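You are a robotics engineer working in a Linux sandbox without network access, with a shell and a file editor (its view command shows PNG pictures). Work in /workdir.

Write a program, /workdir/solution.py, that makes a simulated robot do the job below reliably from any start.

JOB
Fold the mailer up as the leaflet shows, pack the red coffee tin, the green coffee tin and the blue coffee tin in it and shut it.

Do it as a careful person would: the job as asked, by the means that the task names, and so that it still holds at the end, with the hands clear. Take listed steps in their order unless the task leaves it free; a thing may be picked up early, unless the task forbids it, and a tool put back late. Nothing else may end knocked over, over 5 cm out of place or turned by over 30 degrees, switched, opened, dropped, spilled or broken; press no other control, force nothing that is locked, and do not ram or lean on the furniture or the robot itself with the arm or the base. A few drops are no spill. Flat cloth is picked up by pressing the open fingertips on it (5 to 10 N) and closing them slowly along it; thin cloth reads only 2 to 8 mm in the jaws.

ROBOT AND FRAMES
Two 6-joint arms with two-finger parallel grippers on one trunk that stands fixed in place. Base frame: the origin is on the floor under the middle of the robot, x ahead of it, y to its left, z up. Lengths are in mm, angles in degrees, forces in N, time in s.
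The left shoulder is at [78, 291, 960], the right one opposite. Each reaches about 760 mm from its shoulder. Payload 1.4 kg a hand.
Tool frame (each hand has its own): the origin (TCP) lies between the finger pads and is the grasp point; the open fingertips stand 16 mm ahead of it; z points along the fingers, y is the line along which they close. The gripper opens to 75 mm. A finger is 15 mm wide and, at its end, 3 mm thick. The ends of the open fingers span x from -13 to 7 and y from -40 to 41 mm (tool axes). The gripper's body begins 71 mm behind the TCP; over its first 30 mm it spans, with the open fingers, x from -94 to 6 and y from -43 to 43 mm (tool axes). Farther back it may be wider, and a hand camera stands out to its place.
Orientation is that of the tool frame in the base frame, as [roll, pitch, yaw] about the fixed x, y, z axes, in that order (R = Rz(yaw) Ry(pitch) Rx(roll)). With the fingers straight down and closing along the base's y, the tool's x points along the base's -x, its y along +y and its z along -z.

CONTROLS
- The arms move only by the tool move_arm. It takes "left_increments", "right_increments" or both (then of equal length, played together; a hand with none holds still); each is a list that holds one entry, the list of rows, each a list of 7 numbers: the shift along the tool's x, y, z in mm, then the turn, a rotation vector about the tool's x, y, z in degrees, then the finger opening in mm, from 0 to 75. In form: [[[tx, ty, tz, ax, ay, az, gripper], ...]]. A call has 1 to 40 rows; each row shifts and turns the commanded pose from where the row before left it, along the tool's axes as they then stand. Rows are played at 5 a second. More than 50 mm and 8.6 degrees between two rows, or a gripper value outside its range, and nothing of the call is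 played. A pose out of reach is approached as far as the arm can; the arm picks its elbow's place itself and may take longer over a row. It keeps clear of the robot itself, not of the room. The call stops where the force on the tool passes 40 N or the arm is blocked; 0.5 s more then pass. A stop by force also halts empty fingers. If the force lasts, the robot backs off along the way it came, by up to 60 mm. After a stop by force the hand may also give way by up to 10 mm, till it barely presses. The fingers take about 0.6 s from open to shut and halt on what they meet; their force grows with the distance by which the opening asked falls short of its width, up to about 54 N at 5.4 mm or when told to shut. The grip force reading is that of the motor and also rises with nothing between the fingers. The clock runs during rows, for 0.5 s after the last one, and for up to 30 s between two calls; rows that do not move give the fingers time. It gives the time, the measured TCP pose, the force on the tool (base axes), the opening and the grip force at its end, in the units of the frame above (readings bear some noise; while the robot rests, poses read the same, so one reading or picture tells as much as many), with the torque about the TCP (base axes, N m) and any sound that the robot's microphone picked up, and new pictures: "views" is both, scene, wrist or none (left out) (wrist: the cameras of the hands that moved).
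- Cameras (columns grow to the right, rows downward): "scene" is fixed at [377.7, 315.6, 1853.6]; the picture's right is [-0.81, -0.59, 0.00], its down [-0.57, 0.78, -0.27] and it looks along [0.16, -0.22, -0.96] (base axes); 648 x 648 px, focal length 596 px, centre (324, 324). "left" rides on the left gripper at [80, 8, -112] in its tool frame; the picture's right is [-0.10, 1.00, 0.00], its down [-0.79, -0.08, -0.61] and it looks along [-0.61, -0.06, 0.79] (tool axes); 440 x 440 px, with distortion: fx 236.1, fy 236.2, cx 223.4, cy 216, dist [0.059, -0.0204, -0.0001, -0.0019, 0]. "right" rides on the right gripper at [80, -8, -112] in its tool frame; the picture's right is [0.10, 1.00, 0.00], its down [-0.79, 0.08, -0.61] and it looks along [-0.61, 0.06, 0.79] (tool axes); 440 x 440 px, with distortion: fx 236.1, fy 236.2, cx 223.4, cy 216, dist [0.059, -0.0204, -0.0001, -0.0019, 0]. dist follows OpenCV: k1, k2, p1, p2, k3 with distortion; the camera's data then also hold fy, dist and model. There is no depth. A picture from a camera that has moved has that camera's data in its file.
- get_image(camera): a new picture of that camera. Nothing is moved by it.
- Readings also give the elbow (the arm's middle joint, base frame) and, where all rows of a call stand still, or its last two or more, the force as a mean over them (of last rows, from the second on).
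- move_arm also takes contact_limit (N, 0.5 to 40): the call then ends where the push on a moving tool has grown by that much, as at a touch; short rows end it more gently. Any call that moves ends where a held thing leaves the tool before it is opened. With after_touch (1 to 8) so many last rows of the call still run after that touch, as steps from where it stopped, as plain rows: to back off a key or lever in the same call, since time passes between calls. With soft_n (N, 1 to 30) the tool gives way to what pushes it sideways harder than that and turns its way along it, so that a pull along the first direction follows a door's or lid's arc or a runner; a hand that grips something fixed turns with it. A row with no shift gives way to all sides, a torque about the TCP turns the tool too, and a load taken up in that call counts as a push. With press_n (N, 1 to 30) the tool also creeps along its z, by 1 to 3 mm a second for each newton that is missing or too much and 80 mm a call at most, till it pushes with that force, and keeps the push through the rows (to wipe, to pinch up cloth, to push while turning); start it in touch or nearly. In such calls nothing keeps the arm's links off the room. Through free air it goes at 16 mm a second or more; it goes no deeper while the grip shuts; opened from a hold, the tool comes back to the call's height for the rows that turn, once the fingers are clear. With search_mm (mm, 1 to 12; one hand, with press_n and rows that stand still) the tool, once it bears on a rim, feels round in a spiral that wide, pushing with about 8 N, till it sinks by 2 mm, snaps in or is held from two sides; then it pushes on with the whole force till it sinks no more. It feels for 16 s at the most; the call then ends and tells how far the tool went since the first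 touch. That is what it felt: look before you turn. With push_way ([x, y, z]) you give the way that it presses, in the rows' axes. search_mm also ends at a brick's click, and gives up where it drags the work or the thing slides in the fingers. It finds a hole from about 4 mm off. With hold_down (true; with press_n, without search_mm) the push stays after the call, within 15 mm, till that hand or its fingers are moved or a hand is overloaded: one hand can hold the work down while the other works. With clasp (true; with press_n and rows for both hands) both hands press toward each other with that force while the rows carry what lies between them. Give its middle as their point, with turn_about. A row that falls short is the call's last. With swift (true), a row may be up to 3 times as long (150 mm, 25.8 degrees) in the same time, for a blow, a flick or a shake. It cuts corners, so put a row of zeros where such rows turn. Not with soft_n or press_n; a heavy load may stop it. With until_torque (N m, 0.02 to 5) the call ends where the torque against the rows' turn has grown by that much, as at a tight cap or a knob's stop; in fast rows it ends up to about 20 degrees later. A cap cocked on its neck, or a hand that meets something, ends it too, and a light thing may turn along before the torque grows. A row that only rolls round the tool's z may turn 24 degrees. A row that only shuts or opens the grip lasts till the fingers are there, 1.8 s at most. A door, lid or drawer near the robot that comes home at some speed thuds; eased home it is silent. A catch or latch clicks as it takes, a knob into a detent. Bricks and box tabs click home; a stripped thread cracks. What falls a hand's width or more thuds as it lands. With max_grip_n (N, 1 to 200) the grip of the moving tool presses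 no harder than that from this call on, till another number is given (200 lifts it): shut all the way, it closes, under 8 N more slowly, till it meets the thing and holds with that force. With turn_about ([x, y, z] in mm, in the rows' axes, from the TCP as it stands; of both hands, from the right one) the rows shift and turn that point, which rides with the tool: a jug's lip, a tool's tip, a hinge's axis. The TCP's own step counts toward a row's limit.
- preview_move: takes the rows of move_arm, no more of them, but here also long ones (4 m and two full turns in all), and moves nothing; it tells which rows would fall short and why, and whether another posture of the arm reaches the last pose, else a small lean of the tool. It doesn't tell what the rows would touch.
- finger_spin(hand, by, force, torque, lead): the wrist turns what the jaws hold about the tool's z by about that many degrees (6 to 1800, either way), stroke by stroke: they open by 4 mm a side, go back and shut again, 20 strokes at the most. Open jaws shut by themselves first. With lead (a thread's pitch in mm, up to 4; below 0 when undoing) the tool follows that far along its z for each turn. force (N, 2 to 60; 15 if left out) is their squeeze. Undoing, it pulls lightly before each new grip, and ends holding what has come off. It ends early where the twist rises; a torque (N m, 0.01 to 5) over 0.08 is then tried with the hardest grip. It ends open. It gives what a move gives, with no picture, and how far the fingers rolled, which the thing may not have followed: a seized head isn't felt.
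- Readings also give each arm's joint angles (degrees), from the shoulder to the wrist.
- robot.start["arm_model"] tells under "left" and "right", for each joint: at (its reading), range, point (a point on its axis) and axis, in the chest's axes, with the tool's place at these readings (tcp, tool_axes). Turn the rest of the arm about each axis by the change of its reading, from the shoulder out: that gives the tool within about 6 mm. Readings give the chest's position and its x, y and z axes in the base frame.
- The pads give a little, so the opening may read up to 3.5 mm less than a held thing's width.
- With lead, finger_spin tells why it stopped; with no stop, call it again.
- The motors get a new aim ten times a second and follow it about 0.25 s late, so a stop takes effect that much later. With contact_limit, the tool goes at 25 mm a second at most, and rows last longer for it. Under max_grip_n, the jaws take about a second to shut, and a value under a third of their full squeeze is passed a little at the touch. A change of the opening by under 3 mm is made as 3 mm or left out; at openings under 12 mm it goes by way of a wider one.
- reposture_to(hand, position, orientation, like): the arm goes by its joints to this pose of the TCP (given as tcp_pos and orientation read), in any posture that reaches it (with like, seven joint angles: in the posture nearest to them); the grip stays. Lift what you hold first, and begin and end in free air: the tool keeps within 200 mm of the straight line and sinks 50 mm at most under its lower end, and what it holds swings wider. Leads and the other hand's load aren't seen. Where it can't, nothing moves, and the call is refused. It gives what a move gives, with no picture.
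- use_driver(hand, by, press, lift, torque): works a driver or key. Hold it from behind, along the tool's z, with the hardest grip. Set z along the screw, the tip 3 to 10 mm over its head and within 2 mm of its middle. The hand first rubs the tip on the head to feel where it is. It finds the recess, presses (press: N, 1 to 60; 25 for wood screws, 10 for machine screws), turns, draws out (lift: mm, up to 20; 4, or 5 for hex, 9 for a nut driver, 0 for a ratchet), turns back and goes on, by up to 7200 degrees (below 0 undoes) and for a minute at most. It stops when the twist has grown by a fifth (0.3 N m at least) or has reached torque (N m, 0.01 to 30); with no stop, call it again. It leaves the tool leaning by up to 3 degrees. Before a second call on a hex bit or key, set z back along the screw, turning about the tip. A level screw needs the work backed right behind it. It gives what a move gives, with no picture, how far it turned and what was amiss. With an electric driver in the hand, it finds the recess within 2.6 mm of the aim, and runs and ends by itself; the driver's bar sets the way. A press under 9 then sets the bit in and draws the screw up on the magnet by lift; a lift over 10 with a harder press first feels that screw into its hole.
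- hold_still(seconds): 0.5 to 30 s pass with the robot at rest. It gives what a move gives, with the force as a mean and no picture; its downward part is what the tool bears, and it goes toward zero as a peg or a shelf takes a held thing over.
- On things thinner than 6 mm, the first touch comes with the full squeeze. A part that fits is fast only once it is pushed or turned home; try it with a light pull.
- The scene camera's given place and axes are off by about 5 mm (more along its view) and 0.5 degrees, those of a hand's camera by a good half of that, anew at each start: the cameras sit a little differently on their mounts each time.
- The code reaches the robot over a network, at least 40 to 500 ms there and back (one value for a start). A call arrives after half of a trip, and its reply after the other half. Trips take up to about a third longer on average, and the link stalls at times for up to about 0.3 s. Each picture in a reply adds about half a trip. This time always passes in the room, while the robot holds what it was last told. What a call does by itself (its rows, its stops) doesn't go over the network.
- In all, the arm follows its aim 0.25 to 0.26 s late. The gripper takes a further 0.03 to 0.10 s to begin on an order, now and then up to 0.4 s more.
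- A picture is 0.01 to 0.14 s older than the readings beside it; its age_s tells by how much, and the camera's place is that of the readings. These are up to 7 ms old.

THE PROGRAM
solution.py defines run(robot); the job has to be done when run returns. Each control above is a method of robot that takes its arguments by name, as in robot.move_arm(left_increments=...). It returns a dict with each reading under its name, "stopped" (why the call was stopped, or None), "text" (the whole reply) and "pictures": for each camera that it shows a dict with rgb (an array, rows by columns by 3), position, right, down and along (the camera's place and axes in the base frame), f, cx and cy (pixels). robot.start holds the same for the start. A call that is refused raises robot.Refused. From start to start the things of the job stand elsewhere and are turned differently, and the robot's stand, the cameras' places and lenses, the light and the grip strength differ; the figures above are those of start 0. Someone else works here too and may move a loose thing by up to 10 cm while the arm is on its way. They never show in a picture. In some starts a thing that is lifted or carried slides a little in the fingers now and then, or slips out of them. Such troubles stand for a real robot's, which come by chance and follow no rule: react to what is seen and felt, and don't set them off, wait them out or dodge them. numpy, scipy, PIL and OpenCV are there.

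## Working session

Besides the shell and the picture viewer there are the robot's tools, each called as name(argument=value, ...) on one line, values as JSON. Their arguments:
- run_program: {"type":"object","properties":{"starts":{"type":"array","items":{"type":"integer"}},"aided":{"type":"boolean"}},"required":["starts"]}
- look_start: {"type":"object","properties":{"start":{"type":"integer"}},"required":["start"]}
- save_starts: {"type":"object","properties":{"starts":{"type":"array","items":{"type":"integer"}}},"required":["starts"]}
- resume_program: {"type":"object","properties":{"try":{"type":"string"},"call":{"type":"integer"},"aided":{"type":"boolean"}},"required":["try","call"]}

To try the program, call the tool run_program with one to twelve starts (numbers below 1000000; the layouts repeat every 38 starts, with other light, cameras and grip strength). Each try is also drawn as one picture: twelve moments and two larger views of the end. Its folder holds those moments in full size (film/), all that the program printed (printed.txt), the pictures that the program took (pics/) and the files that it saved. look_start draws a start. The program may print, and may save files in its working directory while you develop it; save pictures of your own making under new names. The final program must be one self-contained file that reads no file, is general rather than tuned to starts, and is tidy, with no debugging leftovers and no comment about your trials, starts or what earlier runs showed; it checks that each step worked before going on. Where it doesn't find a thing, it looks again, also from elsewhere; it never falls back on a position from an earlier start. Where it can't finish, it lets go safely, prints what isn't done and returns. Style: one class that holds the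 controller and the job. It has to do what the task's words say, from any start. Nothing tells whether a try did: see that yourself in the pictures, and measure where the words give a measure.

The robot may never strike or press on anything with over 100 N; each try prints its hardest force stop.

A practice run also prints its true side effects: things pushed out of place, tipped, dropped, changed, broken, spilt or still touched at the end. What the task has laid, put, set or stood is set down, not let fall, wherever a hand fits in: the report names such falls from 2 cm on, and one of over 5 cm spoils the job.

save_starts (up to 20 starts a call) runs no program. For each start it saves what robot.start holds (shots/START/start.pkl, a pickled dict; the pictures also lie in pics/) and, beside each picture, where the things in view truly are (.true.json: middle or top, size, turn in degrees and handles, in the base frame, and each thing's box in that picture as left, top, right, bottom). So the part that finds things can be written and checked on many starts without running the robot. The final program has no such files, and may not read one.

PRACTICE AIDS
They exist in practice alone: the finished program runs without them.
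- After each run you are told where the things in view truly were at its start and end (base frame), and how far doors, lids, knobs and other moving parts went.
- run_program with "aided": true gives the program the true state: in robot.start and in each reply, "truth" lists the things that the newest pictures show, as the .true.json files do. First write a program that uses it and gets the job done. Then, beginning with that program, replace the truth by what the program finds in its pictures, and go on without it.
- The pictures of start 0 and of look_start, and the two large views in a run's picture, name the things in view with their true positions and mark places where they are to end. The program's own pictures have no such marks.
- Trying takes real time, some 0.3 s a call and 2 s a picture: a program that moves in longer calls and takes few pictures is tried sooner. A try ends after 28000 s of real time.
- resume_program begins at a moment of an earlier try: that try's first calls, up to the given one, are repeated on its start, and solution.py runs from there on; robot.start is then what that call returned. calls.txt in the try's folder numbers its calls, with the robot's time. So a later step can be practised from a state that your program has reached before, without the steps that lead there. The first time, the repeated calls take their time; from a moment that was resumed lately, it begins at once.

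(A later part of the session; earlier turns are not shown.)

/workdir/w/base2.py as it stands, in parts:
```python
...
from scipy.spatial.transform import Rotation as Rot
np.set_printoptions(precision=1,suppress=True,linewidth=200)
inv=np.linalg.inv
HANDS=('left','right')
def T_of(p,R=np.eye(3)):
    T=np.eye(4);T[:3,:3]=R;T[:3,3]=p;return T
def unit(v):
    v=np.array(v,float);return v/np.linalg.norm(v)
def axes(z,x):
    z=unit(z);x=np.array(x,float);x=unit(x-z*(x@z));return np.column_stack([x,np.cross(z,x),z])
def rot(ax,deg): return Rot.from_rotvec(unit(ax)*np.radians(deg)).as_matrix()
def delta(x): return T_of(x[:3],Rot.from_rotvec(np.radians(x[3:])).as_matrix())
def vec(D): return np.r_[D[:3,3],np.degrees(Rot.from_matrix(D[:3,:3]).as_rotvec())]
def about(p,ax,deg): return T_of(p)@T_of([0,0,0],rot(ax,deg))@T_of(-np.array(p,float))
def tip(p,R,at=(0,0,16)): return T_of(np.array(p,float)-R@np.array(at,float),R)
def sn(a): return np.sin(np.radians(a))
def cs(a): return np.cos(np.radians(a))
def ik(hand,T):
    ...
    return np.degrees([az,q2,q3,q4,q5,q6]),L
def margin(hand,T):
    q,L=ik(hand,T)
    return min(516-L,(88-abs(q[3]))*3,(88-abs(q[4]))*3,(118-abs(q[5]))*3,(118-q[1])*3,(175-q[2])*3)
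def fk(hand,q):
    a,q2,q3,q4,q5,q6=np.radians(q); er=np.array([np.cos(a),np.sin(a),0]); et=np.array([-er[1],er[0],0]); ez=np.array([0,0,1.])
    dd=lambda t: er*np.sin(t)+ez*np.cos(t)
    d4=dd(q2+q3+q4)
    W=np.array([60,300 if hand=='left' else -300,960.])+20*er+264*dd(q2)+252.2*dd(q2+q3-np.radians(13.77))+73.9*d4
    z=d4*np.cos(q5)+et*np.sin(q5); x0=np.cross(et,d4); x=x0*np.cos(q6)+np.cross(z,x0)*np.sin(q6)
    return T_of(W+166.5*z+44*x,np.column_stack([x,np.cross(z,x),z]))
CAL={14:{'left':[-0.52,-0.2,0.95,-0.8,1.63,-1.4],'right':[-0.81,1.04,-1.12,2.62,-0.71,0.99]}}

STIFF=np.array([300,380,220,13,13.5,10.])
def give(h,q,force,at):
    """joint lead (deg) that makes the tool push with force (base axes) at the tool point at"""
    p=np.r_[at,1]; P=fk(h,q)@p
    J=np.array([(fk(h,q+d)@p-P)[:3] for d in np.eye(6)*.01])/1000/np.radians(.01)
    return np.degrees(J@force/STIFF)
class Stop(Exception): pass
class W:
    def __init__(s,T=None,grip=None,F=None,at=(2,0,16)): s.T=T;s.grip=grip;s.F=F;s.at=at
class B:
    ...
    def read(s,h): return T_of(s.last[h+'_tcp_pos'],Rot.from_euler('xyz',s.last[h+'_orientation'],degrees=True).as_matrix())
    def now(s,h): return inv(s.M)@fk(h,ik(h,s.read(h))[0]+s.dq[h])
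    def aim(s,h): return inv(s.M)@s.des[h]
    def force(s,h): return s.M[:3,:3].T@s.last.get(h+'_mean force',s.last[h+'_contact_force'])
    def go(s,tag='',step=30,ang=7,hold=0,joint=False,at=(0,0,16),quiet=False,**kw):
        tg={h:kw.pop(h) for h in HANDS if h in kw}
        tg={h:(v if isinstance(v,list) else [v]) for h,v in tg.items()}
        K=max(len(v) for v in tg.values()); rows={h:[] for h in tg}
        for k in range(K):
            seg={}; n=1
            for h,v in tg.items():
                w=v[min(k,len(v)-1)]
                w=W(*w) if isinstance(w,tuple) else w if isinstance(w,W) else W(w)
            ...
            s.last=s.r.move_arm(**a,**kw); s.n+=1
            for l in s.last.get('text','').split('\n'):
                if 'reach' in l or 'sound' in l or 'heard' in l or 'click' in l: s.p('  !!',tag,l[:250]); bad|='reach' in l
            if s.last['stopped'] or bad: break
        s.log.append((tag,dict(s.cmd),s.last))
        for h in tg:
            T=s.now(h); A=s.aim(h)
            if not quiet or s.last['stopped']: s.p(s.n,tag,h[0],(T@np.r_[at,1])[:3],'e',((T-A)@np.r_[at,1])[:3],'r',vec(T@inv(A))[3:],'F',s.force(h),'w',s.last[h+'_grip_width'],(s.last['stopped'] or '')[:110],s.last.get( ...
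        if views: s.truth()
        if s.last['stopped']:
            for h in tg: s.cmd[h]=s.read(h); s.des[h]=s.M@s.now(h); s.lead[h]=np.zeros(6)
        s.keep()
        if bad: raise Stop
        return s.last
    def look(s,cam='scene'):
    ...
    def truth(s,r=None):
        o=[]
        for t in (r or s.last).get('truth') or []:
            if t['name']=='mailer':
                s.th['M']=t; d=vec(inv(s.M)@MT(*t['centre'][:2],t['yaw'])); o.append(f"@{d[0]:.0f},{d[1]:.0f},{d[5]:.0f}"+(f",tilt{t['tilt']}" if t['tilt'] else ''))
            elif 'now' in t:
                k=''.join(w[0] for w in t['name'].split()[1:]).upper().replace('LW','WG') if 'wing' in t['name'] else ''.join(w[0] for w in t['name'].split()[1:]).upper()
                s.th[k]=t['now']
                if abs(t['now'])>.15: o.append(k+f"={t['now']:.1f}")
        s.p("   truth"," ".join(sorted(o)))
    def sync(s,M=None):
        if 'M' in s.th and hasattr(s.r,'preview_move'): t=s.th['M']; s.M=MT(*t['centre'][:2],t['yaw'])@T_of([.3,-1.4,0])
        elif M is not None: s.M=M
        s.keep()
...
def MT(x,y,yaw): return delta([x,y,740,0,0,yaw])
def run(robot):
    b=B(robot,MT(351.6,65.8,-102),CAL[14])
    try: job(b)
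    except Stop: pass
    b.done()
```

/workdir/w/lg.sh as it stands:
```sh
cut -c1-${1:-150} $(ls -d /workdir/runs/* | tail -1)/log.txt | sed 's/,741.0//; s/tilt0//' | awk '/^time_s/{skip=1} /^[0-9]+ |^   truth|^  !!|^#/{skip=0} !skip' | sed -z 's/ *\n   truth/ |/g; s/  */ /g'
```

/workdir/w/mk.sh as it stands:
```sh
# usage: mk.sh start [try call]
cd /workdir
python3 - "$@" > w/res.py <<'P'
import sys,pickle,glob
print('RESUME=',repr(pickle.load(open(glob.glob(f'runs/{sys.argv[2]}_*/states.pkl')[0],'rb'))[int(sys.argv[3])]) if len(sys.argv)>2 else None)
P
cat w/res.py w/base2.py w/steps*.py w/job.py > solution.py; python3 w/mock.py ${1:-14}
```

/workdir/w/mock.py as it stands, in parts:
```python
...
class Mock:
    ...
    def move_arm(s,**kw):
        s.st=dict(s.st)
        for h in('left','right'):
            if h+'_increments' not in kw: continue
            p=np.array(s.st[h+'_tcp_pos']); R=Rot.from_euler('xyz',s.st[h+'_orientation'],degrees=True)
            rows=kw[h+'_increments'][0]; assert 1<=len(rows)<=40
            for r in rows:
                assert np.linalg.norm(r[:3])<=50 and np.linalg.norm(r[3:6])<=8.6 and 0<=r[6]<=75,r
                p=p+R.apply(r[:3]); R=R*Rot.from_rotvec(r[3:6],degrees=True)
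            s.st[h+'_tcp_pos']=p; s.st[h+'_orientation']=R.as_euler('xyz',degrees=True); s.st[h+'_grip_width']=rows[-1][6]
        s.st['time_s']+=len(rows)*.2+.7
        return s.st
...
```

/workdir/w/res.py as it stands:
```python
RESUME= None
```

```bash
cd /workdir; python3 - <<'E'
s=open('w/base2.py').read()
s=s.replace("CAL={14:{'left':[-0.52,-0.2,0.95,-0.8,1.63,-1.4],'right':[-0.81,1.04,-1.12,2.62,-0.71,0.99]}}",
"CAL={14:{'left':[-1.11,-0.16,0.71,-0.6,1.64,-1.27],'right':[-0.79,0.63,0,2.04,-0.8,1.75]}}\nFLEX=.4")
s=s.replace("return np.degrees(J@force/STIFF)","return np.degrees(J@force/STIFF)*(1+FLEX)")
s=s.replace("def now(s,h): return inv(s.M)@fk(h,ik(h,s.read(h))[0]+s.dq[h])","def now(s,h): q=ik(h,s.read(h))[0]; return inv(s.M)@fk(h,q+s.dq[h]-FLEX*(ik(h,s.cmd[h])[0]-q))")
s=s.replace("at=(0,0,16)","at=(2.5,0,14)").replace("at=(2,0,16)","at=(2.5,0,14)")
s=s.replace("s.M=MT(*t['centre'][:2],t['yaw'])@T_of([.3,-1.4,0])","s.M=GAUGE@MT(*t['centre'][:2],t['yaw'])")
s=s.replace("d=vec(inv(s.M)@MT(*t['centre'][:2],t['yaw']))","d=vec(inv(s.M)@GAUGE@MT(*t['centre'][:2],t['yaw']))")
s=s.replace("def run(robot):\n    b=B(robot,MT(351.6,65.8,-102),CAL[14])","GAUGE=MT(353,66,-102)@delta([3.58,-2.64,0,0,0,-.7])@inv(MT(353,66,-102))\ndef run(robot):\n    b=B(robot,GAUGE@MT(353,66,-102),CAL[14])")
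s=s.replace("        if views: s.truth()\n","        if views or not quiet: s.truth()\n")
s=s.replace("    def go(s,","    def torque(s,h): return s.M[:3,:3].T@s.last[h+'_torque']\n    def width(s,h): return s.last[h+'_grip_width']\n    def go(s,")
s=s.replace("def margin(hand,T):\n    q,L=ik(hand,T)\n    return min(","HULL=np.array([[85,0,-122,1],[-44,0,-166,1],[-10,30,-90,1],[-10,-30,-90,1],[-75,30,-90,1],[-75,-30,-90,1],[0,0,10,1.]]).T; HR=np.array([25,40,22,22,22,22,12])\ndef margin(hand,T):\n    q,L=ik(hand,T); p=T@HULL\n    return min((np.hypot(np.maximum(p[0]-150,0),np.maximum(p[2]-850,0))-HR).min(),")
# only print truth that changed
s=s.replace("                s.th[k]=t['now']\n                if abs(t['now'])>.15: o.append(k+f\"={t['now']:.1f}\")","                if abs(t['now']-s.th.get('_'+k,0))>.7: o.append(k+f\"={t['now']:.0f}\"); s.th['_'+k]=t['now']\n                s.th[k]=t['now']")
s=s.replace("        if bad: raise Stop\n","        if bad or (s.last['stopped'] and 'contact_limit' not in kw): raise Stop\n")
s=s.replace("np.set_printoptions(precision=1,","np.set_printoptions(formatter={'float':lambda x:f'{x:.0f}' if abs(x)>=20 else f'{x:.1f}'},precision=1,")
open('w/base2.py','w').write(s)
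E
cat > w/steps1.py <<'E'
TIP=(2.5,0,14)
SIDE={'right':1,'left':-1}; OTHER={'left':'right','right':'left'}
def SL(h,lean,yaw=0,fwd=0):
    s=SIDE[h]; return rot([1,0,0],fwd)@rot([0,0,-s],yaw)@axes([-s*sn(lean),0,-cs(lean)],[0,-1,0])
def FL(h,lean,fwd=0,yaw=0):
    s=SIDE[h]; return rot([0,0,-s],yaw)@rot([1,0,0],fwd)@axes([-s*sn(lean),0,-cs(lean)],[s,0,0])
def P(p,R): return tip(p,R,TIP)
def park(h): return P([SIDE[h]*250,-30,170],SL(h,25 if h=='right' else 5))
def hold(b,h,u,v,R,F=13,z=110):
    b.go('hold',**{h:[(P([u,v,z],R),0)]},joint=True,quiet=True)
    b.go('hold',**{h:[P([u,v,14],R)]},quiet=True)
    b.go('hold',**{h:[P([u,v,3],R),W(P([u,v,3],R),F=[0,0,-F],at=TIP)]},step=4,hold=1)
def unhold(b,h,way=(0,0,90)):
    T=b.aim(h); b.go('unhold',**{h:[T,T_of([0,0,8])@T]},step=6,quiet=True)
    b.go('unhold',**{h:[T_of(way)@T]},quiet=True)
def drag(b,x,y,yaw,F=9):
    D=inv(b.M)@MT(x,y,yaw); d=vec(D); R={h:SL(h,20 if h=='right' else 0) for h in HANDS}
    p={h:np.array([SIDE[h]*140,0,0.]) for h in HANDS}
    def Q(h,t,z=3,F=0,fr=0):
        q=(delta(d*t)@np.r_[p[h],1])[:3]; way=unit((D@np.r_[p[h],1])[:3]-p[h])
        return W(P(q+[0,0,z],rot([0,0,1],d[5]*t)@R[h]),0,way*fr*F+[0,0,-F],TIP)
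    both=lambda *ks: {h:[Q(h,*k) for k in ks] for h in HANDS}
    b.go('over',**both((0,100)),joint=True,quiet=True)
    b.go('down',**both((0,14)),quiet=True)
    b.go('press',**both((0,3),(0,3,F)),step=4,hold=1)
    b.go('drag',**both((0,3,F,.4),(.5,3,F,.5),(1,3,F,.5)),step=10,hold=1)
    b.go('up',**both((1,3,F),(1,3),(1,14)),step=6,quiet=True)
    b.go('up',**both((1,100)),quiet=True)
    b.go('park',left=park('left'),right=park('right'),joint=True,quiet=True,views='scene')
    b.sync(MT(x,y,yaw))
def pinch(b,h,edge,out,xdir,top=36,N=11,Pn=24,gap=7,tilt=4.3,fwd=0):
    out=np.array([*out,0.]); ax=np.cross(out,[0,0,1]); R0=rot(ax,-tilt)@axes(-np.array(xdir)*sn(fwd)+[0,0,-cs(fwd)],xdir); cx=6 if fwd>5 else 2.5
    sy=-np.sign(R0[:,1]@out); IN=(cx,sy*37.5,14); OUT=(cx,-sy*37.5,14); down=np.array([0,0,-1.])
    T0=tip(np.array([*edge,0.])+out*gap,R0,OUT); up=lambda z,T=T0: T_of([0,0,z])@T
    b.go('pre',**{h:(up(70),75)},joint=True,quiet=True)
    b.go('down',**{h:up(10)},hold=1,at=OUT)
    b.go('land',**{h:[T0,W(T0,F=down*10,at=OUT)]},step=3,hold=1,at=OUT)
    for k in range(3):
        b.go('load',**{h:W(b.now(h),F=down*Pn*.9,at=IN)},step=5,hold=1,at=IN)
        lever=b.torque(h)@ax*1000/max(b.force(h)[2],1); b.p('# lever',round(lever))
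        if lever<-18: break
    T=b.aim(h); b.go('close',**{h:W(grip=0)},hold=6,max_grip_n=N,at=IN)
    w=b.width(h); IN=(cx,sy*w/2,14); T=b.now(h); p=(T@np.r_[IN,1])[:3]; p[2]=(b.aim(h)@np.r_[IN,1])[2]; T=tip(p,T[:3,:3],IN)
    Q=lambda a,F,grip=None: W(about(p,ax,a)@T,grip,down*F,IN)
    b.go('rot',**{h:[Q(0,Pn),Q(12,Pn)]},ang=2.5,at=IN)
    b.go('rot',**{h:Q(top,Pn+2)},ang=2.5,at=IN)
    T=b.aim(h); b.go('open',**{h:[W(T,75),W(T_of([0,0,6])@T)]},step=12,hold=1,max_grip_n=200,quiet=True)
    b.go('off',**{h:[T_of([0,0,35])@T,up(70)]},views='scene',quiet=True)
    b.sync()
def backwall(b):
    h='left'; o='right'; s=-1
    def arc(a,u=135,r=140,R=None,F=None):
        R=SL(h,np.interp(a,[0,30,90,130],[50,50,35,25]),0,np.interp(a,[0,90,150],[10,0,10])) if R is None else R
        return W(P([s*u,66.5+r*cs(a),1.5+r*sn(a)],R),0,F,TIP)
    b.go('pre',**{h:arc(20,175)},joint=True,quiet=True)
    hold(b,o,75,-20,SL(o,50,30))
    b.go('under',**{h:[arc(3,165),arc(.8,160),arc(.8,144)]},step=6,hold=1)
    b.go('lift',**{h:[arc(3,140),arc(10,130)]},step=6,views='scene')
    for a1,a2 in((10,45),(45,90),(90,120)):
        b.go('sweep',**{h:[arc(a,125) for a in np.linspace(a1,a2,6)[1:]]},step=15,views='scene')
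    unhold(b,o,(130,-40,40))
    for a1,a2 in((120,160),(160,172)):
        b.go('sweep',**{h:[arc(a,125) for a in np.linspace(a1,a2,4)[1:]]},step=12,hold=1,views='scene')
    b.go('return',**{h:[arc(a,125) for a in np.linspace(172,80,9)[1:]]+[arc(80,190)]},step=20,hold=1,views='scene')
    b.sync()
E
cat > w/job.py <<'E'
def job(b):
    b.go('park',left=(park('left'),0),right=(park('right'),0),joint=True,quiet=True)
    drag(b,380,130,-90)
    pinch(b,'right',(238,0),(1,0),[0,-1,0])
    pinch(b,'right',(55,-128.7),(0,-1),[1,0,0],fwd=0)
    b.go('park',right=park('right'),joint=True,quiet=True)
    pinch(b,'left',(-238,0),(-1,0),[0,-1,0])
    pinch(b,'left',(-150,195),(-1,0),[0,-1,0],fwd=25,top=34)
    backwall(b)
E
sed -i "s/^        s.st\['time_s'\]+=/        for h in('left','right'): s.st[h+'_grip_width']=max(s.st[h+'_grip_width'],0) if 'max_grip_n' not in kw or kw['max_grip_n']>100 else 68\n&/" w/mock.py; w/mk.sh
```

```text
margin rot right 0 -16.2 [53 98 15.0 76 31 -54]
margin open right 0 -23.7 [53 96 13.8 96 41 -47]
margin open right 1 -25.6 [53 95 13.8 97 41 -47]
margin off right 0 -35.0 [53 92 13.8 100 41 -47]
margin off right 1 -26.2 [65 50 68 58 -3.1 -28]
margin pre left 0 -0.8 [15.8 87 14.5 88 -51 24]
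margin under left 0 -43.3 [14.7 91 14.5 81 -52 23]
margin under left 1 -40.2 [14.2 92 14.5 80 -52 22]
margin under left 2 -37.0 [12.6 92 14.5 78 -52 19.3]
margin lift left 0 -32.7 [12.2 91 14.5 78 -52 18.6]
margin lift left 1 -31.4 [11.2 89 14.5 80 -52 17.1]
margin sweep left 0 -27.9 [10.7 88 14.5 81 -52 16.3]
margin sweep left 1 -25.4 [10.8 86 14.5 84 -52 16.4]
margin sweep left 2 -22.0 [10.9 84 14.5 86 -52 16.4]
margin sweep left 3 -12.8 [10.6 82 14.5 88 -50 15.5]
margin sweep left 4 -6.0 [10.4 80 14.5 90 -48 14.7]
margin sweep left 0 1.2 [10.1 69 33 83 -46 13.8]
mock time 156
```

```bash
cd /workdir; python3 - <<'E'
s=open('w/steps1.py').read()
s=s.replace("def arc(a,u=135,r=140,R=None,F=None):","def arc(a,u=135,r=132,R=None,F=None):")
s=s.replace("R=SL(h,np.interp(a,[0,30,90,130],[50,50,35,25]),0,np.interp(a,[0,90,150],[10,0,10]))","R=SL(h,np.interp(a,[0,30,90,130],[50,50,35,25]),np.interp(a,[0,15,45,80],[30,30,20,0]),np.interp(a,[0,90,150],[0,0,10]))")
open('w/steps1.py','w').write(s)
E
cat > w/job.py <<'E'
def job(b):
    b.go('park',left=(park('left'),0),right=(park('right'),0),joint=True,quiet=True)
    drag(b,370,130,-90)
    b.go('park',right=P([330,-30,200],SL('right',0)),joint=True,quiet=True)
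    pinch(b,'left',(238,0),(1,0),[0,-1,0])
    pinch(b,'left',(-55,-128.7),(0,-1),[-1,0,0],fwd=0)
    pinch(b,'left',(-238,0),(-1,0),[0,-1,0])
    pinch(b,'left',(-150,195),(-1,0),[0,-1,0],fwd=25,top=34)
    backwall(b)
E
w/mk.sh
```

```text
margin pre left 0 -9.0 [-47 78 14.5 91 1.3 -46]
margin down left 0 -3.0 [-47 82 19.3 82 1.3 -46]
margin land left 0 0.6 [-47 82 22 80 1.3 -46]
margin land left 1 1.2 [-47 83 23 78 4.2 -47]
margin load left 0 1.4 [-47 85 24 68 3.1 -48]
margin load left 0 1.8 [-47 87 26 62 2.5 -49]
margin off left 1 -9.0 [-47 78 14.5 91 1.3 -46]
margin pre left 0 -1.3 [-38 7.3 134 35 1.1 52]
mock time 159
```

```bash
cd /workdir; python3 - <<'E'
s=open('w/steps1.py').read()
a=s.index("def pinch("); z=s.index("    b.go('pre',**{h:(up(70),75)}")
s=s[:a]+'''def pinch(b,edge,out,top=36,N=11,Pn=24,gap=7,tilt=4.3):
    out=np.array([*out,0.]); ax=np.cross(out,[0,0,1]); down=np.array([0,0,-1.]); e=np.array([*edge,0.]); best=[]
    for h in HANDS:
        for xdir in(ax,-ax):
            for fwd in range(-30,31,5):
                R0=rot(ax,-tilt)@axes(-xdir*sn(fwd)+down*cs(fwd),xdir); cx=6 if fwd>5 else -1 if fwd<-5 else 2.5; sy=-np.sign(R0[:,1]@out)
                T0=tip(e+out*gap,R0,(cx,-sy*37.5,14)); T1=about(e-out*65,ax,top+4)@T0
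                m=min(margin(h,b.M@T) for T in(T0,T_of([0,0,70])@T0,T1,T_of([0,0,30])@T1))
                best.append((min(m,12)-abs(fwd)*.2+m*.001,h,fwd,cx,sy,T0,m))
    _,h,fwd,cx,sy,T0,m=max(best,key=lambda c:c[0]); b.p('# pinch',edge,h,fwd,round(m))
    IN=(cx,sy*37.5,14); OUT=(cx,-sy*37.5,14); up=lambda z,T=T0: T_of([0,0,z])@T
    o=OTHER[h]
    if np.linalg.norm((b.aim(o)-away(o))[:3,3])>20: b.go('away',**{o:away(o)},joint=True,quiet=True)
'''+s[z:]
s=s.replace("def hold(b","def away(h): return P([SIDE[h]*(400 if h=='right' else 300),-60,170],SL(h,0))\ndef hold(b")
open('w/steps1.py','w').write(s)
E
cat > w/job.py <<'E'
def job(b):
    b.go('park',left=(park('left'),0),right=(park('right'),0),joint=True,quiet=True)
    drag(b,370,130,-90)
    pinch(b,(238,0),(1,0))
    pinch(b,(-55,-128.7),(0,-1))
    pinch(b,(-238,0),(-1,0))
    pinch(b,(-150,195),(-1,0),top=34)
    backwall(b)
E
w/mk.sh; grep '# pinch' /tmp/mock/log.txt
```

```text
mock time 159
# pinch (238, 0) right 10 20
# pinch (-55, -128.7) left 0 46
# pinch (-238, 0) left 0 115
# pinch (-150, 195) left 20 30
```

run_program(starts=[14], aided=true)

```text
start 14: the program ran to its end; ended at 100 s after 40 calls; force stops 1, the hardest at 40 N; side effects: mailer left roll is still touched; picture: runs/023_start14/film.png
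truly, at the start (base frame, mm): mailer middle [353.0, 66.0, 741.0], turned -102.0 degrees; coffee tin middle [488.0, -280.0, 768.0], turned 64.0 degrees; mailer inside top [357.0, 65.0, 743.0], turned -102.0 degrees; coffee tin middle [579.0, -307.0, 768.0], turned 73.0 degrees; coffee tin middle [670.0, -334.0, 768.0], turned 82.0 degrees; mailer front wall middle [258.0, 86.0, 741.0], turned to 0.0 degrees (shut 90.0, open 0.0); mailer right front ear middle [231.0, -46.0, 741.0], turned to -0.0 degrees (shut 90.0, open 0.0); mailer right outer wall middle [324.0, -71.0, 741.0], turned to 0.0 degrees (shut 90.0, open 0.0); mailer right wall top middle [317.0, -106.0, 741.0], turned to 0.0 degrees (shut 90.0, open 0.0); mailer right inner wall middle [310.0, -139.0, 741.0], turned to 0.0 degrees (shut 90.0, open 0.0); mailer back wall middle [449.0, 45.0, 741.0], turned to -0.0 degrees (shut 90.0, open 0.0); mailer right back ear middle [420.0, -86.0, 741.0], turned to 0.0 degrees (shut 90.0, open 0.0); mailer left front ear middle [286.0, 217.0, 741.0], turned to -0.0 degrees (shut 90.0, open 0.0); mailer left outer wall middle [382.0, 202.0, 741.0], turned to 0.0 degrees (shut 90.0, open 0.0); mailer left wall top middle [389.0, 237.0, 741.0], turned to 0.0 degrees (shut 90.0, open 0.0); mailer left back ear middle [476.0, 177.0, 741.0], turned to 0.0 degrees (shut 90.0, open 0.0)
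truly, at the end (base frame, mm): mailer middle [373.0, 129.0, 742.0], turned -90.0 degrees; coffee tin middle [488.0, -280.0, 768.0], turned 64.0 degrees; mailer inside top [377.0, 129.0, 743.0], turned -90.0 degrees; coffee tin middle [579.0, -307.0, 768.0], turned 73.0 degrees; coffee tin middle [670.0, -334.0, 768.0], turned 82.0 degrees; mailer left inner wall middle [372.0, 338.0, 744.0], turned to 6.1 degrees (shut 90.0, open 0.0); mailer left wall top middle [372.0, 304.0, 742.0], turned to -0.8 degrees (shut 90.0, open 0.0); mailer left outer wall middle [372.0, 269.0, 742.0], turned to 0.1 degrees (shut 90.0, open 0.0); mailer left back ear middle [469.0, 264.0, 742.0], turned to 0.0 degrees (shut 90.0, open 0.0); mailer left front ear middle [276.0, 263.0, 747.0], turned to -0.0 degrees (shut 90.0, open 0.0); mailer left lid wing middle [568.0, 250.0, 742.0], turned to 0.0 degrees (shut 90.0, open 0.0); mailer back wall middle [471.0, 129.0, 742.0], turned to -0.0 degrees (shut 90.0, open 0.0); mailer front wall middle [275.0, 128.0, 747.0], turned to 10.6 degrees (shut 90.0, open 0.0); mailer right inner wall middle [373.0, -80.0, 748.0], turned to 11.2 degrees (shut 90.0, open 0.0); mailer lid middle [567.0, 130.0, 742.0], turned to 0.0 degrees (shut 90.0, open 0.0); mailer right wall top middle [373.0, -46.0, 742.0], turned to 0.7 degrees (shut 90.0, open 0.0)
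truly, parts that move: mailer front wall turns from 90 (shut) to 0 (open) degrees: 0 at the start, 0 to 33 on the way, 10.6 at the end; mailer right front ear turns from 90 (shut) to 0 (open) degrees: -0 at the start, -0 to -0 on the way, 0 at the end; mailer right outer wall turns from 90 (shut) to 0 (open) degrees: 0 at the start, -0.1 to 0 on the way, 0 at the end; mailer right wall top turns from 90 (shut) to 0 (open) degrees: 0 at the start, 0 to 5.2 on the way, 0.7 at the end; mailer right inner wall turns from 90 (shut) to 0 (open) degrees: 0 at the start, -0.2 to 33.3 on the way, 11.2 at the end; mailer back wall turns from 90 (shut) to 0 (open) degrees: -0 at the start, -0 to -0 on the way, -0 at the end; mailer right back ear turns from 90 (shut) to 0 (open) degrees: 0 at the start, 0 to 0 on the way, 0 at the end; mailer left front ear turns from 90 (shut) to 0 (open) degrees: -0 at the start, -0 to -0 on the way, -0 at the end
```

```bash
cd /workdir; w/lg.sh 200
```

```text
4 press l [-140 -1.1 3.9] e [0.3 -1.1 0.9] r [-0.1 -0.1 -0.2] F [0.4 2.0 10.9] w 0.0 
4 press r [137 -0.8 5.3] e [-3.5 -0.8 2.3] r [-0.4 1.1 -0.0] F [-0.6 0.5 11.4] w 0.0 | @0,-0,-0
5 drag l [-205 -24 3.2] e [1.0 1.7 0.2] r [0.7 -0.5 0.2] F [4.1 4.5 13.5] w 0.0 
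5 drag r [66 38 3.2] e [-1.2 2.2 0.2] r [0.6 0.1 -0.6] F [5.8 -1.5 9.1] w 0.0 | @-64,7,12 | @-64,7,12
# pinch (238, 0) right 10 24
11 down r [244 1.9 6.1] e [-1.1 1.9 -3.9] r [-0.1 0.3 0.1] F [0.2 -0.2 1.1] w 74.8 | @0,-0,0
12 land r [245 -0.0 0.8] e [-0.3 -0.0 0.8] r [0.1 0.1 0.3] F [-1.4 1.8 14.5] w 74.5 | @0,-0,0
13 load r [165 0.7 6.5] e [-4.7 1.1 -0.0] r [1.0 0.5 -0.3] F [-9.4 0.4 22] w 73.8 | @0,-0,0
# lever 34
14 load r [166 1.1 5.3] e [0.3 0.4 -1.1] r [0.7 -0.8 0.1] F [-6.8 0.8 23] w 74.0 | @0,-0,0
# lever 34
15 load r [165 1.1 4.3] e [-0.2 -0.0 -1.0] r [0.7 -0.6 0.0] F [-5.1 1.6 26] w 74.0 | @0,-0,0
# lever 9
16 close r [166 0.4 4.7] e [0.1 -0.7 -0.6] r [0.9 -0.6 0.0] F [-2.3 0.8 26] w 67.8 | @3,-1,0
17 rot r [174 -1.5 3.2] e [5.0 -1.9 -1.9] r [-0.6 -0.8 0.6] F [-0.4 0.3 25] w 65.0 | @3,-1,0 RIW=7 RWT=5
18 rot r [191 -7.7 11.9] e [22 -8.1 6.9] r [-2.5 -4.6 2.1] F [1.2 0.9 28] w 62.2 | @3,-1,0 RIW=33 RWT=4 | @-2,-0,0 RIW=11 RWT=1
# pinch (-55, -128.7) left 0 44
23 down l [-56 -136 10.9] e [-0.8 -0.6 0.9] r [-0.1 -0.0 -0.1] F [0.5 0.2 0.6] w 75.0 | @0,-0,0
24 land l [-57 -137 1.1] e [-1.9 -1.5 1.1] r [-0.7 0.7 -0.3] F [-0.5 -0.6 12.9] w 75.0 | @0,-0,0
25 load l [-56 -56 7.5] e [0.1 5.9 1.7] r [1.3 0.8 -2.1] F [-0.8 7.8 18.9] w 74.2 | @0,-0,0
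# lever 31
26 load l [-53 -57 6.9] e [2.9 -1.0 -0.6] r [-0.4 -0.5 -1.4] F [0.0 7.6 20] w 74.2 | @0,-0,0
# lever 30
27 load l [-51 -57 6.9] e [2.5 0.0 -0.0] r [-0.4 -0.3 -2.0] F [1.6 7.9 22] w 74.2 | @0,-0,0
# lever 33
28 close l [-51 -62 5.2] e [2.5 -5.0 -1.7] r [-1.2 -0.3 -1.9] F [-0.5 2.5 23] w 60.5 | @0,-2,0
29 rot l [-55 -73 4.8] e [-3.3 -3.0 -1.6] r [0.1 0.3 1.4] F [-0.3 -2.3 21] w 60.2 | @0,-2,0 FW=11
30 rot l [-61 -93 18.2] e [-9.7 -23 11.8] r [-4.2 3.8 2.3] F [-0.0 -6.0 29] w 60.0 | @0,-2,0 FW=33 | @0,-0,0 FW=11
# pinch (-238, 0) left 0 117
34 down l [-247 1.5 12.2] e [-1.6 1.5 2.2] r [-0.1 0.5 0.2] F [0.3 -0.4 0.5] w 75.0 | @0,-0,0
35 land l [-246 -1.8 1.2] e [-1.3 -1.8 1.2] r [-0.7 0.5 -0.1] F [0.8 -1.1 14.1] w 75.0 | @0,-0,0
36 load l [-168 -4.5 5.7] e [4.0 -2.6 -0.4] r [-0.1 0.6 1.6] F [7.5 1.5 24] w 74.2 | @0,-0,0
# lever 32
37 load l [-168 -3.3 5.7] e [-0.6 1.2 -0.0] r [0.8 0.3 -0.4] F [-0.2 1.7 23] w 75.0 | @0,-0,0
# lever -38
38 close l [-165 -3.2 5.7] e [2.1 1.3 0.0] r [0.7 -0.1 -0.2] F [1.5 -0.5 23] w 68.5 | @-1,-0,0
39 rot l [-173 -3.2 5.0] e [-4.0 0.1 -0.5] r [0.5 1.2 -1.2] F [-0.5 -1.7 22] w 66.0 | @-1,-0,0 LIW=7 LWT=6
40 rot l [-191 -11.0 17.3] e [-22 -7.6 11.7] r [-3.4 4.0 -4.2] F [-0.6 -0.4 2.0] w 61.0 stopped in row 6 (left hand): the force on the tool passed its limit at 40 N (the readings are from after the | @0,-0,0 LIW=6 LWT=-1
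# calls 40
```

```bash
cd /workdir; sed -i 's/^FLEX=.4/FLEX=.13/' w/base2.py; sed -i "s/b.go('load',\*\*{h:W(b.now(h),F=/b.go('load',**{h:W(about((b.now(h)@np.r_[OUT,1])[:3],ax,.6)@b.now(h),F=/; s/for k in range(3):/for k in range(4):/; s/if lever<-18: break/if lever<-10: break/" w/steps1.py; w/mk.sh
```

```text
mock time 161
```

run_program(starts=[14], aided=true)

```text
start 14: the program ran to its end; ended at 158 s after 64 calls; force stops 0; side effects: none; picture: runs/024_start14/film.png
truly, at the start (base frame, mm): mailer middle [353.0, 66.0, 741.0], turned -102.0 degrees; coffee tin middle [488.0, -280.0, 768.0], turned 64.0 degrees; mailer inside top [357.0, 65.0, 743.0], turned -102.0 degrees; coffee tin middle [579.0, -307.0, 768.0], turned 73.0 degrees; coffee tin middle [670.0, -334.0, 768.0], turned 82.0 degrees; mailer front wall middle [258.0, 86.0, 741.0], turned to 0.0 degrees (shut 90.0, open 0.0); mailer right front ear middle [231.0, -46.0, 741.0], turned to -0.0 degrees (shut 90.0, open 0.0); mailer right outer wall middle [324.0, -71.0, 741.0], turned to 0.0 degrees (shut 90.0, open 0.0); mailer right wall top middle [317.0, -106.0, 741.0], turned to 0.0 degrees (shut 90.0, open 0.0); mailer right inner wall middle [310.0, -139.0, 741.0], turned to 0.0 degrees (shut 90.0, open 0.0); mailer back wall middle [449.0, 45.0, 741.0], turned to -0.0 degrees (shut 90.0, open 0.0); mailer right back ear middle [420.0, -86.0, 741.0], turned to 0.0 degrees (shut 90.0, open 0.0); mailer left front ear middle [286.0, 217.0, 741.0], turned to -0.0 degrees (shut 90.0, open 0.0); mailer left outer wall middle [382.0, 202.0, 741.0], turned to 0.0 degrees (shut 90.0, open 0.0); mailer left wall top middle [389.0, 237.0, 741.0], turned to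 0.0 degrees (shut 90.0, open 0.0); mailer left back ear middle [476.0, 177.0, 741.0], turned to 0.0 degrees (shut 90.0, open 0.0)
truly, at the end (base frame, mm): mailer middle [371.0, 127.0, 741.0], turned -91.0 degrees; coffee tin middle [488.0, -280.0, 768.0], turned 64.0 degrees; mailer inside top [375.0, 127.0, 743.0], turned -91.0 degrees; coffee tin middle [579.0, -307.0, 768.0], turned 73.0 degrees; coffee tin middle [670.0, -334.0, 768.0], turned 82.0 degrees; mailer right inner wall middle [368.0, -82.0, 748.0], turned to 10.7 degrees (shut 90.0, open 0.0); mailer right wall top middle [369.0, -48.0, 742.0], turned to 0.5 degrees (shut 90.0, open 0.0); mailer right front ear middle [273.0, -7.0, 749.0], turned to 0.0 degrees (shut 90.0, open 0.0); mailer right outer wall middle [369.0, -13.0, 742.0], turned to 0.0 degrees (shut 90.0, open 0.0); mailer left outer wall middle [372.0, 267.0, 742.0], turned to 0.0 degrees (shut 90.0, open 0.0); mailer left wall top middle [373.0, 302.0, 742.0], turned to 0.4 degrees (shut 90.0, open 0.0); mailer left inner wall middle [373.0, 335.0, 747.0], turned to 10.5 degrees (shut 90.0, open 0.0); mailer left front ear middle [277.0, 263.0, 749.0], turned to 0.0 degrees (shut 90.0, open 0.0); mailer left back ear middle [469.0, 260.0, 742.0], turned to 0.0 degrees (shut 90.0, open 0.0); mailer right back ear middle [466.0, -9.0, 742.0], turned to -0.0 degrees (shut 90.0, open 0.0); mailer front wall middle [274.0, 128.0, 749.0], turned to 13.5 degrees (shut 90.0, open 0.0)
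truly, parts that move: mailer front wall turns from 90 (shut) to 0 (open) degrees: 0 at the start, 0 to 37.1 on the way, 13.5 at the end; mailer right front ear turns from 90 (shut) to 0 (open) degrees: -0 at the start, -0 to -0 on the way, 0 at the end; mailer right outer wall turns from 90 (shut) to 0 (open) degrees: 0 at the start, -0.1 to 0 on the way, 0 at the end; mailer right wall top turns from 90 (shut) to 0 (open) degrees: 0 at the start, 0 to 5.9 on the way, 0.5 at the end; mailer right inner wall turns from 90 (shut) to 0 (open) degrees: 0 at the start, 0 to 32.4 on the way, 10.7 at the end; mailer back wall turns from 90 (shut) to 0 (open) degrees: -0 at the start, -0 to 0.6 on the way, 0.1 at the end; mailer right back ear turns from 90 (shut) to 0 (open) degrees: 0 at the start, 0 to 0 on the way, -0 at the end; mailer left front ear turns from 90 (shut) to 0 (open) degrees: -0 at the start, -0 to -0 on the way, 0 at the end
```

```bash
cd /workdir; w/lg.sh 170 | grep -v ' down \| land '
```

```text
4 press l [-140 -0.2 2.4] e [0.0 -0.2 -0.6] r [-0.1 -0.1 -0.3] F [0.0 -1.8 8.5] w 0.0 
4 press r [140 -1.2 2.8] e [0.2 -1.2 -0.2] r [0.0 0.1 0.2] F [-1.2 -0.5 10.4] w 0.0 | @0,-0,-0
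5 drag l [-209 -26 2.2] e [-2.9 -0.7 -0.8] r [0.2 0.7 -0.4] F [3.3 2.9 8.8] w 0.0 
5 drag r [64 41 2.4] e [-2.7 4.7 -0.6] r [1.2 0.7 -0.3] F [4.2 -2.4 6.8] w 0.0 | @-63,6,12 | @-63,6,12
# pinch (238, 0) right 10 25
13 load r [173 -3.1 1.2] e [2.3 -2.9 -2.9] r [0.1 -1.0 0.2] F [-8.1 -0.7 20] w 74.0 | @0,-0,0
# lever 36
14 load r [173 -3.3 -0.3] e [-0.3 -0.2 -0.8] r [0.4 -0.3 -0.1] F [-4.5 -0.3 23] w 74.0 | @0,-0,0
# lever 16
15 load r [171 -4.7 -0.3] e [-1.4 -1.3 0.8] r [-0.0 0.5 0.3] F [-0.8 1.9 26] w 74.0 | @0,-0,0
# lever -20
16 close r [171 -4.0 -0.3] e [-1.3 -0.7 0.8] r [0.2 0.6 -0.0] F [-1.5 0.9 26] w 68.5 | @1,-0,0
17 rot r [173 -4.7 -0.3] e [-1.0 -0.6 0.9] r [-0.2 1.2 0.5] F [1.2 -0.9 27] w 68.2 | @1,-0,0 RIW=6 RWT=6
18 rot r [178 -3.8 1.2] e [3.6 0.2 2.4] r [-0.2 -0.8 0.9] F [-0.6 0.6 30] w 62.2 | @0,-0,0 RIW=32 | @0,-0,0 RIW=11 RWT=0
# pinch (-55, -128.7) left 0 44
25 load l [-56 -64 3.3] e [-0.9 -2.0 -1.4] r [-0.3 0.1 -0.9] F [-0.8 6.8 19.2] w 74.2 | @0,-0,0
# lever 31
26 load l [-54 -64 2.2] e [1.6 -0.3 -0.3] r [-0.1 -0.5 -1.4] F [1.3 8.6 27] w 74.2 | @0,-0,0
# lever 35
27 load l [-53 -64 1.7] e [1.3 -0.3 0.3] r [0.2 -0.2 -1.1] F [0.7 6.7 28] w 74.2 | @0,-0,0
# lever 31
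28 load l [-52 -65 0.9] e [1.4 -0.3 -0.0] r [0.2 -0.3 -1.0] F [3.2 6.2 29] w 74.2 | @0,-0,0
# lever 32
29 close l [-52 -65 1.3] e [1.3 -0.9 0.4] r [0.3 -0.3 -0.9] F [0.8 2.1 26] w 67.8 | @0,-2,0
30 rot l [-53 -68 1.6] e [-0.9 1.0 0.8] r [1.3 0.6 0.2] F [1.6 -1.9 28] w 66.5 | @0,-2,0 FW=12
31 rot l [-54 -69 4.6] e [-1.6 -0.6 3.8] r [0.1 0.5 0.8] F [2.3 -0.1 34] w 64.8 | @0,-2,0 FW=37 | @-1,-3,0 FW=14
# pinch (-238, 0) left 0 113
37 load l [-172 -0.9 2.4] e [-2.3 -0.3 -2.0] r [-0.0 1.6 1.0] F [5.6 -0.9 18.3] w 74.2 | @0,-0,0
# lever 30
38 load l [-170 -1.0 2.0] e [1.7 -0.1 0.4] r [0.3 -0.5 -0.4] F [-0.0 1.3 22] w 74.8 | @0,-0,0
# lever -40
39 close l [-168 -0.8 2.0] e [3.4 0.1 0.4] r [0.4 -0.7 -0.3] F [-0.0 0.4 23] w 69.0 | @-1,-0,0
40 rot l [-171 -1.2 1.9] e [0.2 -0.3 0.4] r [0.4 -0.3 -0.3] F [-1.6 0.6 28] w 68.5 | @-1,-0,0 LIW=7 LWT=6
41 rot l [-173 -1.5 1.7] e [-1.7 -0.7 0.3] r [-0.2 0.3 -0.5] F [-0.1 -2.4 28] w 62.0 | @0,-0,0 LIW=33 LWT=5 | @0,-0,0 LIW=10 LWT=0
# pinch (-150, 195) left 20 31
47 load l [-85 192 -0.1] e [-2.8 -4.4 -5.1] r [-0.1 1.8 -1.1] F [5.1 1.2 21] w 74.5 | @0,-0,0
# lever 16
48 load l [-84 191 -1.4] e [1.5 -0.8 -0.5] r [0.1 -0.3 -0.1] F [0.1 -0.3 24] w 75.0 | @0,-0,0
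# lever -37
49 close l [-82 191 -0.7] e [2.9 -0.6 0.2] r [0.2 -0.5 0.0] F [0.9 -0.5 23] w 67.0 | @-1,-0,0
50 rot l [-84 191 -1.0] e [2.6 -0.6 0.1] r [0.1 -1.2 -0.5] F [-1.0 -0.7 25] w 66.5 | @-1,-0,0 LWG=14
51 rot l [-86 191 -2.6] e [0.1 -0.4 -1.6] r [-0.0 -0.7 -0.4] F [-0.8 -1.1 27] w 59.5 | @-1,-0,0 LWG=40 | @-1,-0,0 LWG=15
57 hold r [76 -21 4.1] e [1.0 -1.1 1.1] r [-0.1 0.3 -0.1] F [-0.9 0.6 12.0] w 0.0 | @0,-0,0
58 under l [-145 198 3.8] e [-1.1 -0.4 0.5] r [0.2 -0.0 -0.1] F [-0.5 -2.6 0.5] w 0.0 | @0,1,0 LWG=16
59 lift l [-135 201 22] e [-5.3 4.3 -2.8] r [0.9 1.5 0.3] F [-4.4 3.1 -0.9] w 0.0 | @1,2,-1 LWG=35
60 sweep l [-125 163 94] e [0.2 3.1 -0.6] r [0.0 0.1 0.1] F [-1.4 4.7 -0.5] w 0.0 | @1,2,-1 LWG=22
61 sweep l [-125 67 133] e [-0.2 0.5 -0.4] r [0.1 -0.1 -0.1] F [0.6 -0.8 0.5] w 0.0 | @1,2,-1
62 sweep l [-124 0.5 118] e [0.5 0.0 2.3] r [-0.1 -0.4 -0.1] F [-1.0 3.3 0.0] w 0.0 | @1,2,-1
 !! unhold right hand out of reach, approached as far as the arm can: row 5 (row 5: the arm would meet the robot's body; short by 8.0 mm and 0.0 degrees)
# calls 64
```

```bash
cd /workdir; python3 - <<'E'
s=open('w/steps1.py').read()
a=s.index("def backwall(")
s=s[:a]+'''def backwall(b,first=True):
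    h='left'; o='right'; s=-1
    def arc(a,u=100,r=134,R=None,F=None):
        R=SL(h,np.interp(a,[0,30,90,130],[52,52,40,30]),np.interp(a,[0,15,45,80],[25,25,15,0]),np.interp(a,[0,90,150],[0,0,10])) if R is None else R
        return W(P([s*u,66.5+r*cs(a),1.5+r*sn(a)],R),0,F,TIP)
    if first:
        b.go('pre',**{h:arc(20,175)},joint=True,quiet=True)
        hold(b,o,75,-20,SL(o,50,30),F=18)
    b.go('under',**{h:[arc(3,165),arc(.8,160),arc(.8,144)]},step=6,hold=1)
    b.go('fold',**{h:[arc(6,135),arc(6,122)]},step=5,hold=1)
    b.go('in',**{h:[arc(1.5,105),arc(1,97)]},step=5,hold=1)
    for a1,a2 in((1,10),(10,25),(25,50),(50,90),(90,120)):
        b.go('sweep',**{h:[arc(a) for a in np.linspace(a1,a2,4)[1:]]},step=12,views='scene')
    unhold(b,o,(120,0,70))
    for a1,a2 in((120,150),(150,165),(165,172)):
        b.go('sweep',**{h:[arc(a) for a in np.linspace(a1,a2,4)[1:]]},step=12,hold=1,views='scene')
    b.go('return',**{h:[arc(a) for a in np.linspace(172,75,9)[1:]]+[arc(75,190)]},step=20,hold=1,views='scene')
    b.sync()
'''
open('w/steps1.py','w').write(s)
E
cp w/job.py w/job_a.py; cat > w/job.py <<'E'
def job(b):
    backwall(b)
E
w/mk.sh 14 024 53
```

```text
mock time 46
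```

resume_program(try="runs/024_start14", call=53, aided=true)

```text
start 14: the program ran to its end; ended at 175 s after 18 calls; force stops 0; side effects: none; picture: runs/025_start14/film.png
truly, at the start (base frame, mm): mailer middle [353.0, 66.0, 741.0], turned -102.0 degrees; coffee tin middle [488.0, -280.0, 768.0], turned 64.0 degrees; mailer inside top [357.0, 65.0, 743.0], turned -102.0 degrees; coffee tin middle [579.0, -307.0, 768.0], turned 73.0 degrees; coffee tin middle [670.0, -334.0, 768.0], turned 82.0 degrees; mailer front wall middle [258.0, 86.0, 741.0], turned to 0.0 degrees (shut 90.0, open 0.0); mailer right front ear middle [231.0, -46.0, 741.0], turned to -0.0 degrees (shut 90.0, open 0.0); mailer right outer wall middle [324.0, -71.0, 741.0], turned to 0.0 degrees (shut 90.0, open 0.0); mailer right wall top middle [317.0, -106.0, 741.0], turned to 0.0 degrees (shut 90.0, open 0.0); mailer right inner wall middle [310.0, -139.0, 741.0], turned to 0.0 degrees (shut 90.0, open 0.0); mailer back wall middle [449.0, 45.0, 741.0], turned to -0.0 degrees (shut 90.0, open 0.0); mailer right back ear middle [420.0, -86.0, 741.0], turned to 0.0 degrees (shut 90.0, open 0.0); mailer left front ear middle [286.0, 217.0, 741.0], turned to -0.0 degrees (shut 90.0, open 0.0); mailer left outer wall middle [382.0, 202.0, 741.0], turned to 0.0 degrees (shut 90.0, open 0.0); mailer left wall top middle [389.0, 237.0, 741.0], turned to 0.0 degrees (shut 90.0, open 0.0); mailer left back ear middle [476.0, 177.0, 741.0], turned to 0.0 degrees (shut 90.0, open 0.0)
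truly, at the end (base frame, mm): mailer middle [378.0, 122.0, 741.0], turned -95.0 degrees; coffee tin middle [488.0, -280.0, 768.0], turned 64.0 degrees; mailer inside top [382.0, 122.0, 743.0], turned -95.0 degrees; coffee tin middle [579.0, -307.0, 768.0], turned 73.0 degrees; coffee tin middle [670.0, -334.0, 768.0], turned 82.0 degrees; mailer right inner wall middle [359.0, -86.0, 748.0], turned to 10.7 degrees (shut 90.0, open 0.0); mailer right wall top middle [362.0, -52.0, 742.0], turned to 0.5 degrees (shut 90.0, open 0.0); mailer right outer wall middle [365.0, -17.0, 742.0], turned to 0.0 degrees (shut 90.0, open 0.0); mailer right front ear middle [270.0, -3.0, 749.0], turned to 0.0 degrees (shut 90.0, open 0.0); mailer right back ear middle [462.0, -21.0, 742.0], turned to 0.0 degrees (shut 90.0, open 0.0); mailer left inner wall middle [397.0, 330.0, 747.0], turned to 10.5 degrees (shut 90.0, open 0.0); mailer left back ear middle [486.0, 248.0, 742.0], turned to 0.0 degrees (shut 90.0, open 0.0); mailer left wall top middle [394.0, 296.0, 742.0], turned to 0.4 degrees (shut 90.0, open 0.0); mailer left outer wall middle [390.0, 262.0, 741.0], turned to -0.0 degrees (shut 90.0, open 0.0); mailer left lid wing middle [584.0, 222.0, 752.0], turned to 25.3 degrees (shut 90.0, open 0.0); mailer front wall middle [281.0, 131.0, 749.0], turned to 13.5 degrees (shut 90.0, open 0.0)
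truly, parts that move: mailer front wall turns from 90 (shut) to 0 (open) degrees: 0 at the start, 0 to 37.1 on the way, 13.5 at the end; mailer right front ear turns from 90 (shut) to 0 (open) degrees: -0 at the start, -0 to -0 on the way, 0 at the end; mailer right outer wall turns from 90 (shut) to 0 (open) degrees: 0 at the start, -0.1 to 0 on the way, 0 at the end; mailer right wall top turns from 90 (shut) to 0 (open) degrees: 0 at the start, 0 to 5.9 on the way, 0.5 at the end; mailer right inner wall turns from 90 (shut) to 0 (open) degrees: 0 at the start, 0 to 32.4 on the way, 10.7 at the end; mailer back wall turns from 90 (shut) to 0 (open) degrees: -0 at the start, -0 to 12.7 on the way, 0.1 at the end; mailer right back ear turns from 90 (shut) to 0 (open) degrees: 0 at the start, 0 to 0 on the way, 0 at the end; mailer left front ear turns from 90 (shut) to 0 (open) degrees: -0 at the start, -0 to -0 on the way, 0 at the end
```

```bash
cd /workdir; w/lg.sh 170
```

```text
57 hold r [76 -22 4.9] e [0.5 -1.8 1.9] r [0.1 0.4 0.2] F [-4.6 1.9 15.4] w 0.0 | @0,-0,0
58 under l [-145 200 3.7] e [-0.7 -0.7 0.4] r [0.1 0.1 0.0] F [-1.1 2.3 -1.3] w 0.0 | @0,-0,0
59 fold l [-128 204 13.4] e [-5.6 4.6 -2.1] r [1.4 1.8 0.7] F [-3.2 3.0 -0.3] w 0.0 | @2,3,-2 LWG=32
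60 in l [-105 210 4.4] e [-7.9 9.1 0.6] r [2.1 1.9 0.6] F [-4.7 1.9 0.8] w 0.0 | @6,9,-5 LWG=31
61 sweep l [-103 201 19.6] e [-3.2 2.4 -5.1] r [0.7 1.6 0.2] F [-3.1 4.0 -2.9] w 0.0 | @6,9,-5 BW=5 L=2 LWG=36
62 sweep l [-103 188 49] e [-2.8 0.3 -8.8] r [-0.1 2.2 0.4] F [-0.6 -1.3 -3.9] w 0.0 | @6,9,-5 BW=13 L=5 LWG=48
63 sweep l [-100 152 104] e [-0.2 -0.6 -0.1] r [0.1 -0.2 -0.0] F [-1.7 3.8 -1.0] w 0.0 | @6,9,-5 BW=0 LWG=25
64 sweep l [-99 66 135] e [1.2 -0.6 -0.2] r [0.0 -0.2 0.2] F [-1.2 3.1 -0.5] w 0.0 | @6,9,-5
65 sweep l [-98 0.9 118] e [1.6 1.4 0.3] r [-0.1 -0.2 0.2] F [-0.4 0.9 0.8] w 0.0 | @6,9,-5
68 sweep l [-100 -50 68] e [0.5 -0.7 -0.1] r [-0.0 0.1 0.0] F [0.8 0.8 -0.3] w 0.0 | @6,9,-5
69 sweep l [-100 -64 37] e [-0.4 -0.6 0.5] r [0.2 0.1 0.1] F [0.2 0.1 0.5] w 0.0 | @6,9,-5
70 sweep l [-99 -66 22] e [0.6 -0.3 1.6] r [0.2 0.1 -0.1] F [-0.3 -0.0 1.0] w 0.0 | @6,9,-5
71 return l [-189 102 134] e [0.7 0.8 2.8] r [0.2 -0.1 0.3] F [1.0 -3.4 -0.2] w 0.0 | @6,9,-5
# calls 71
```

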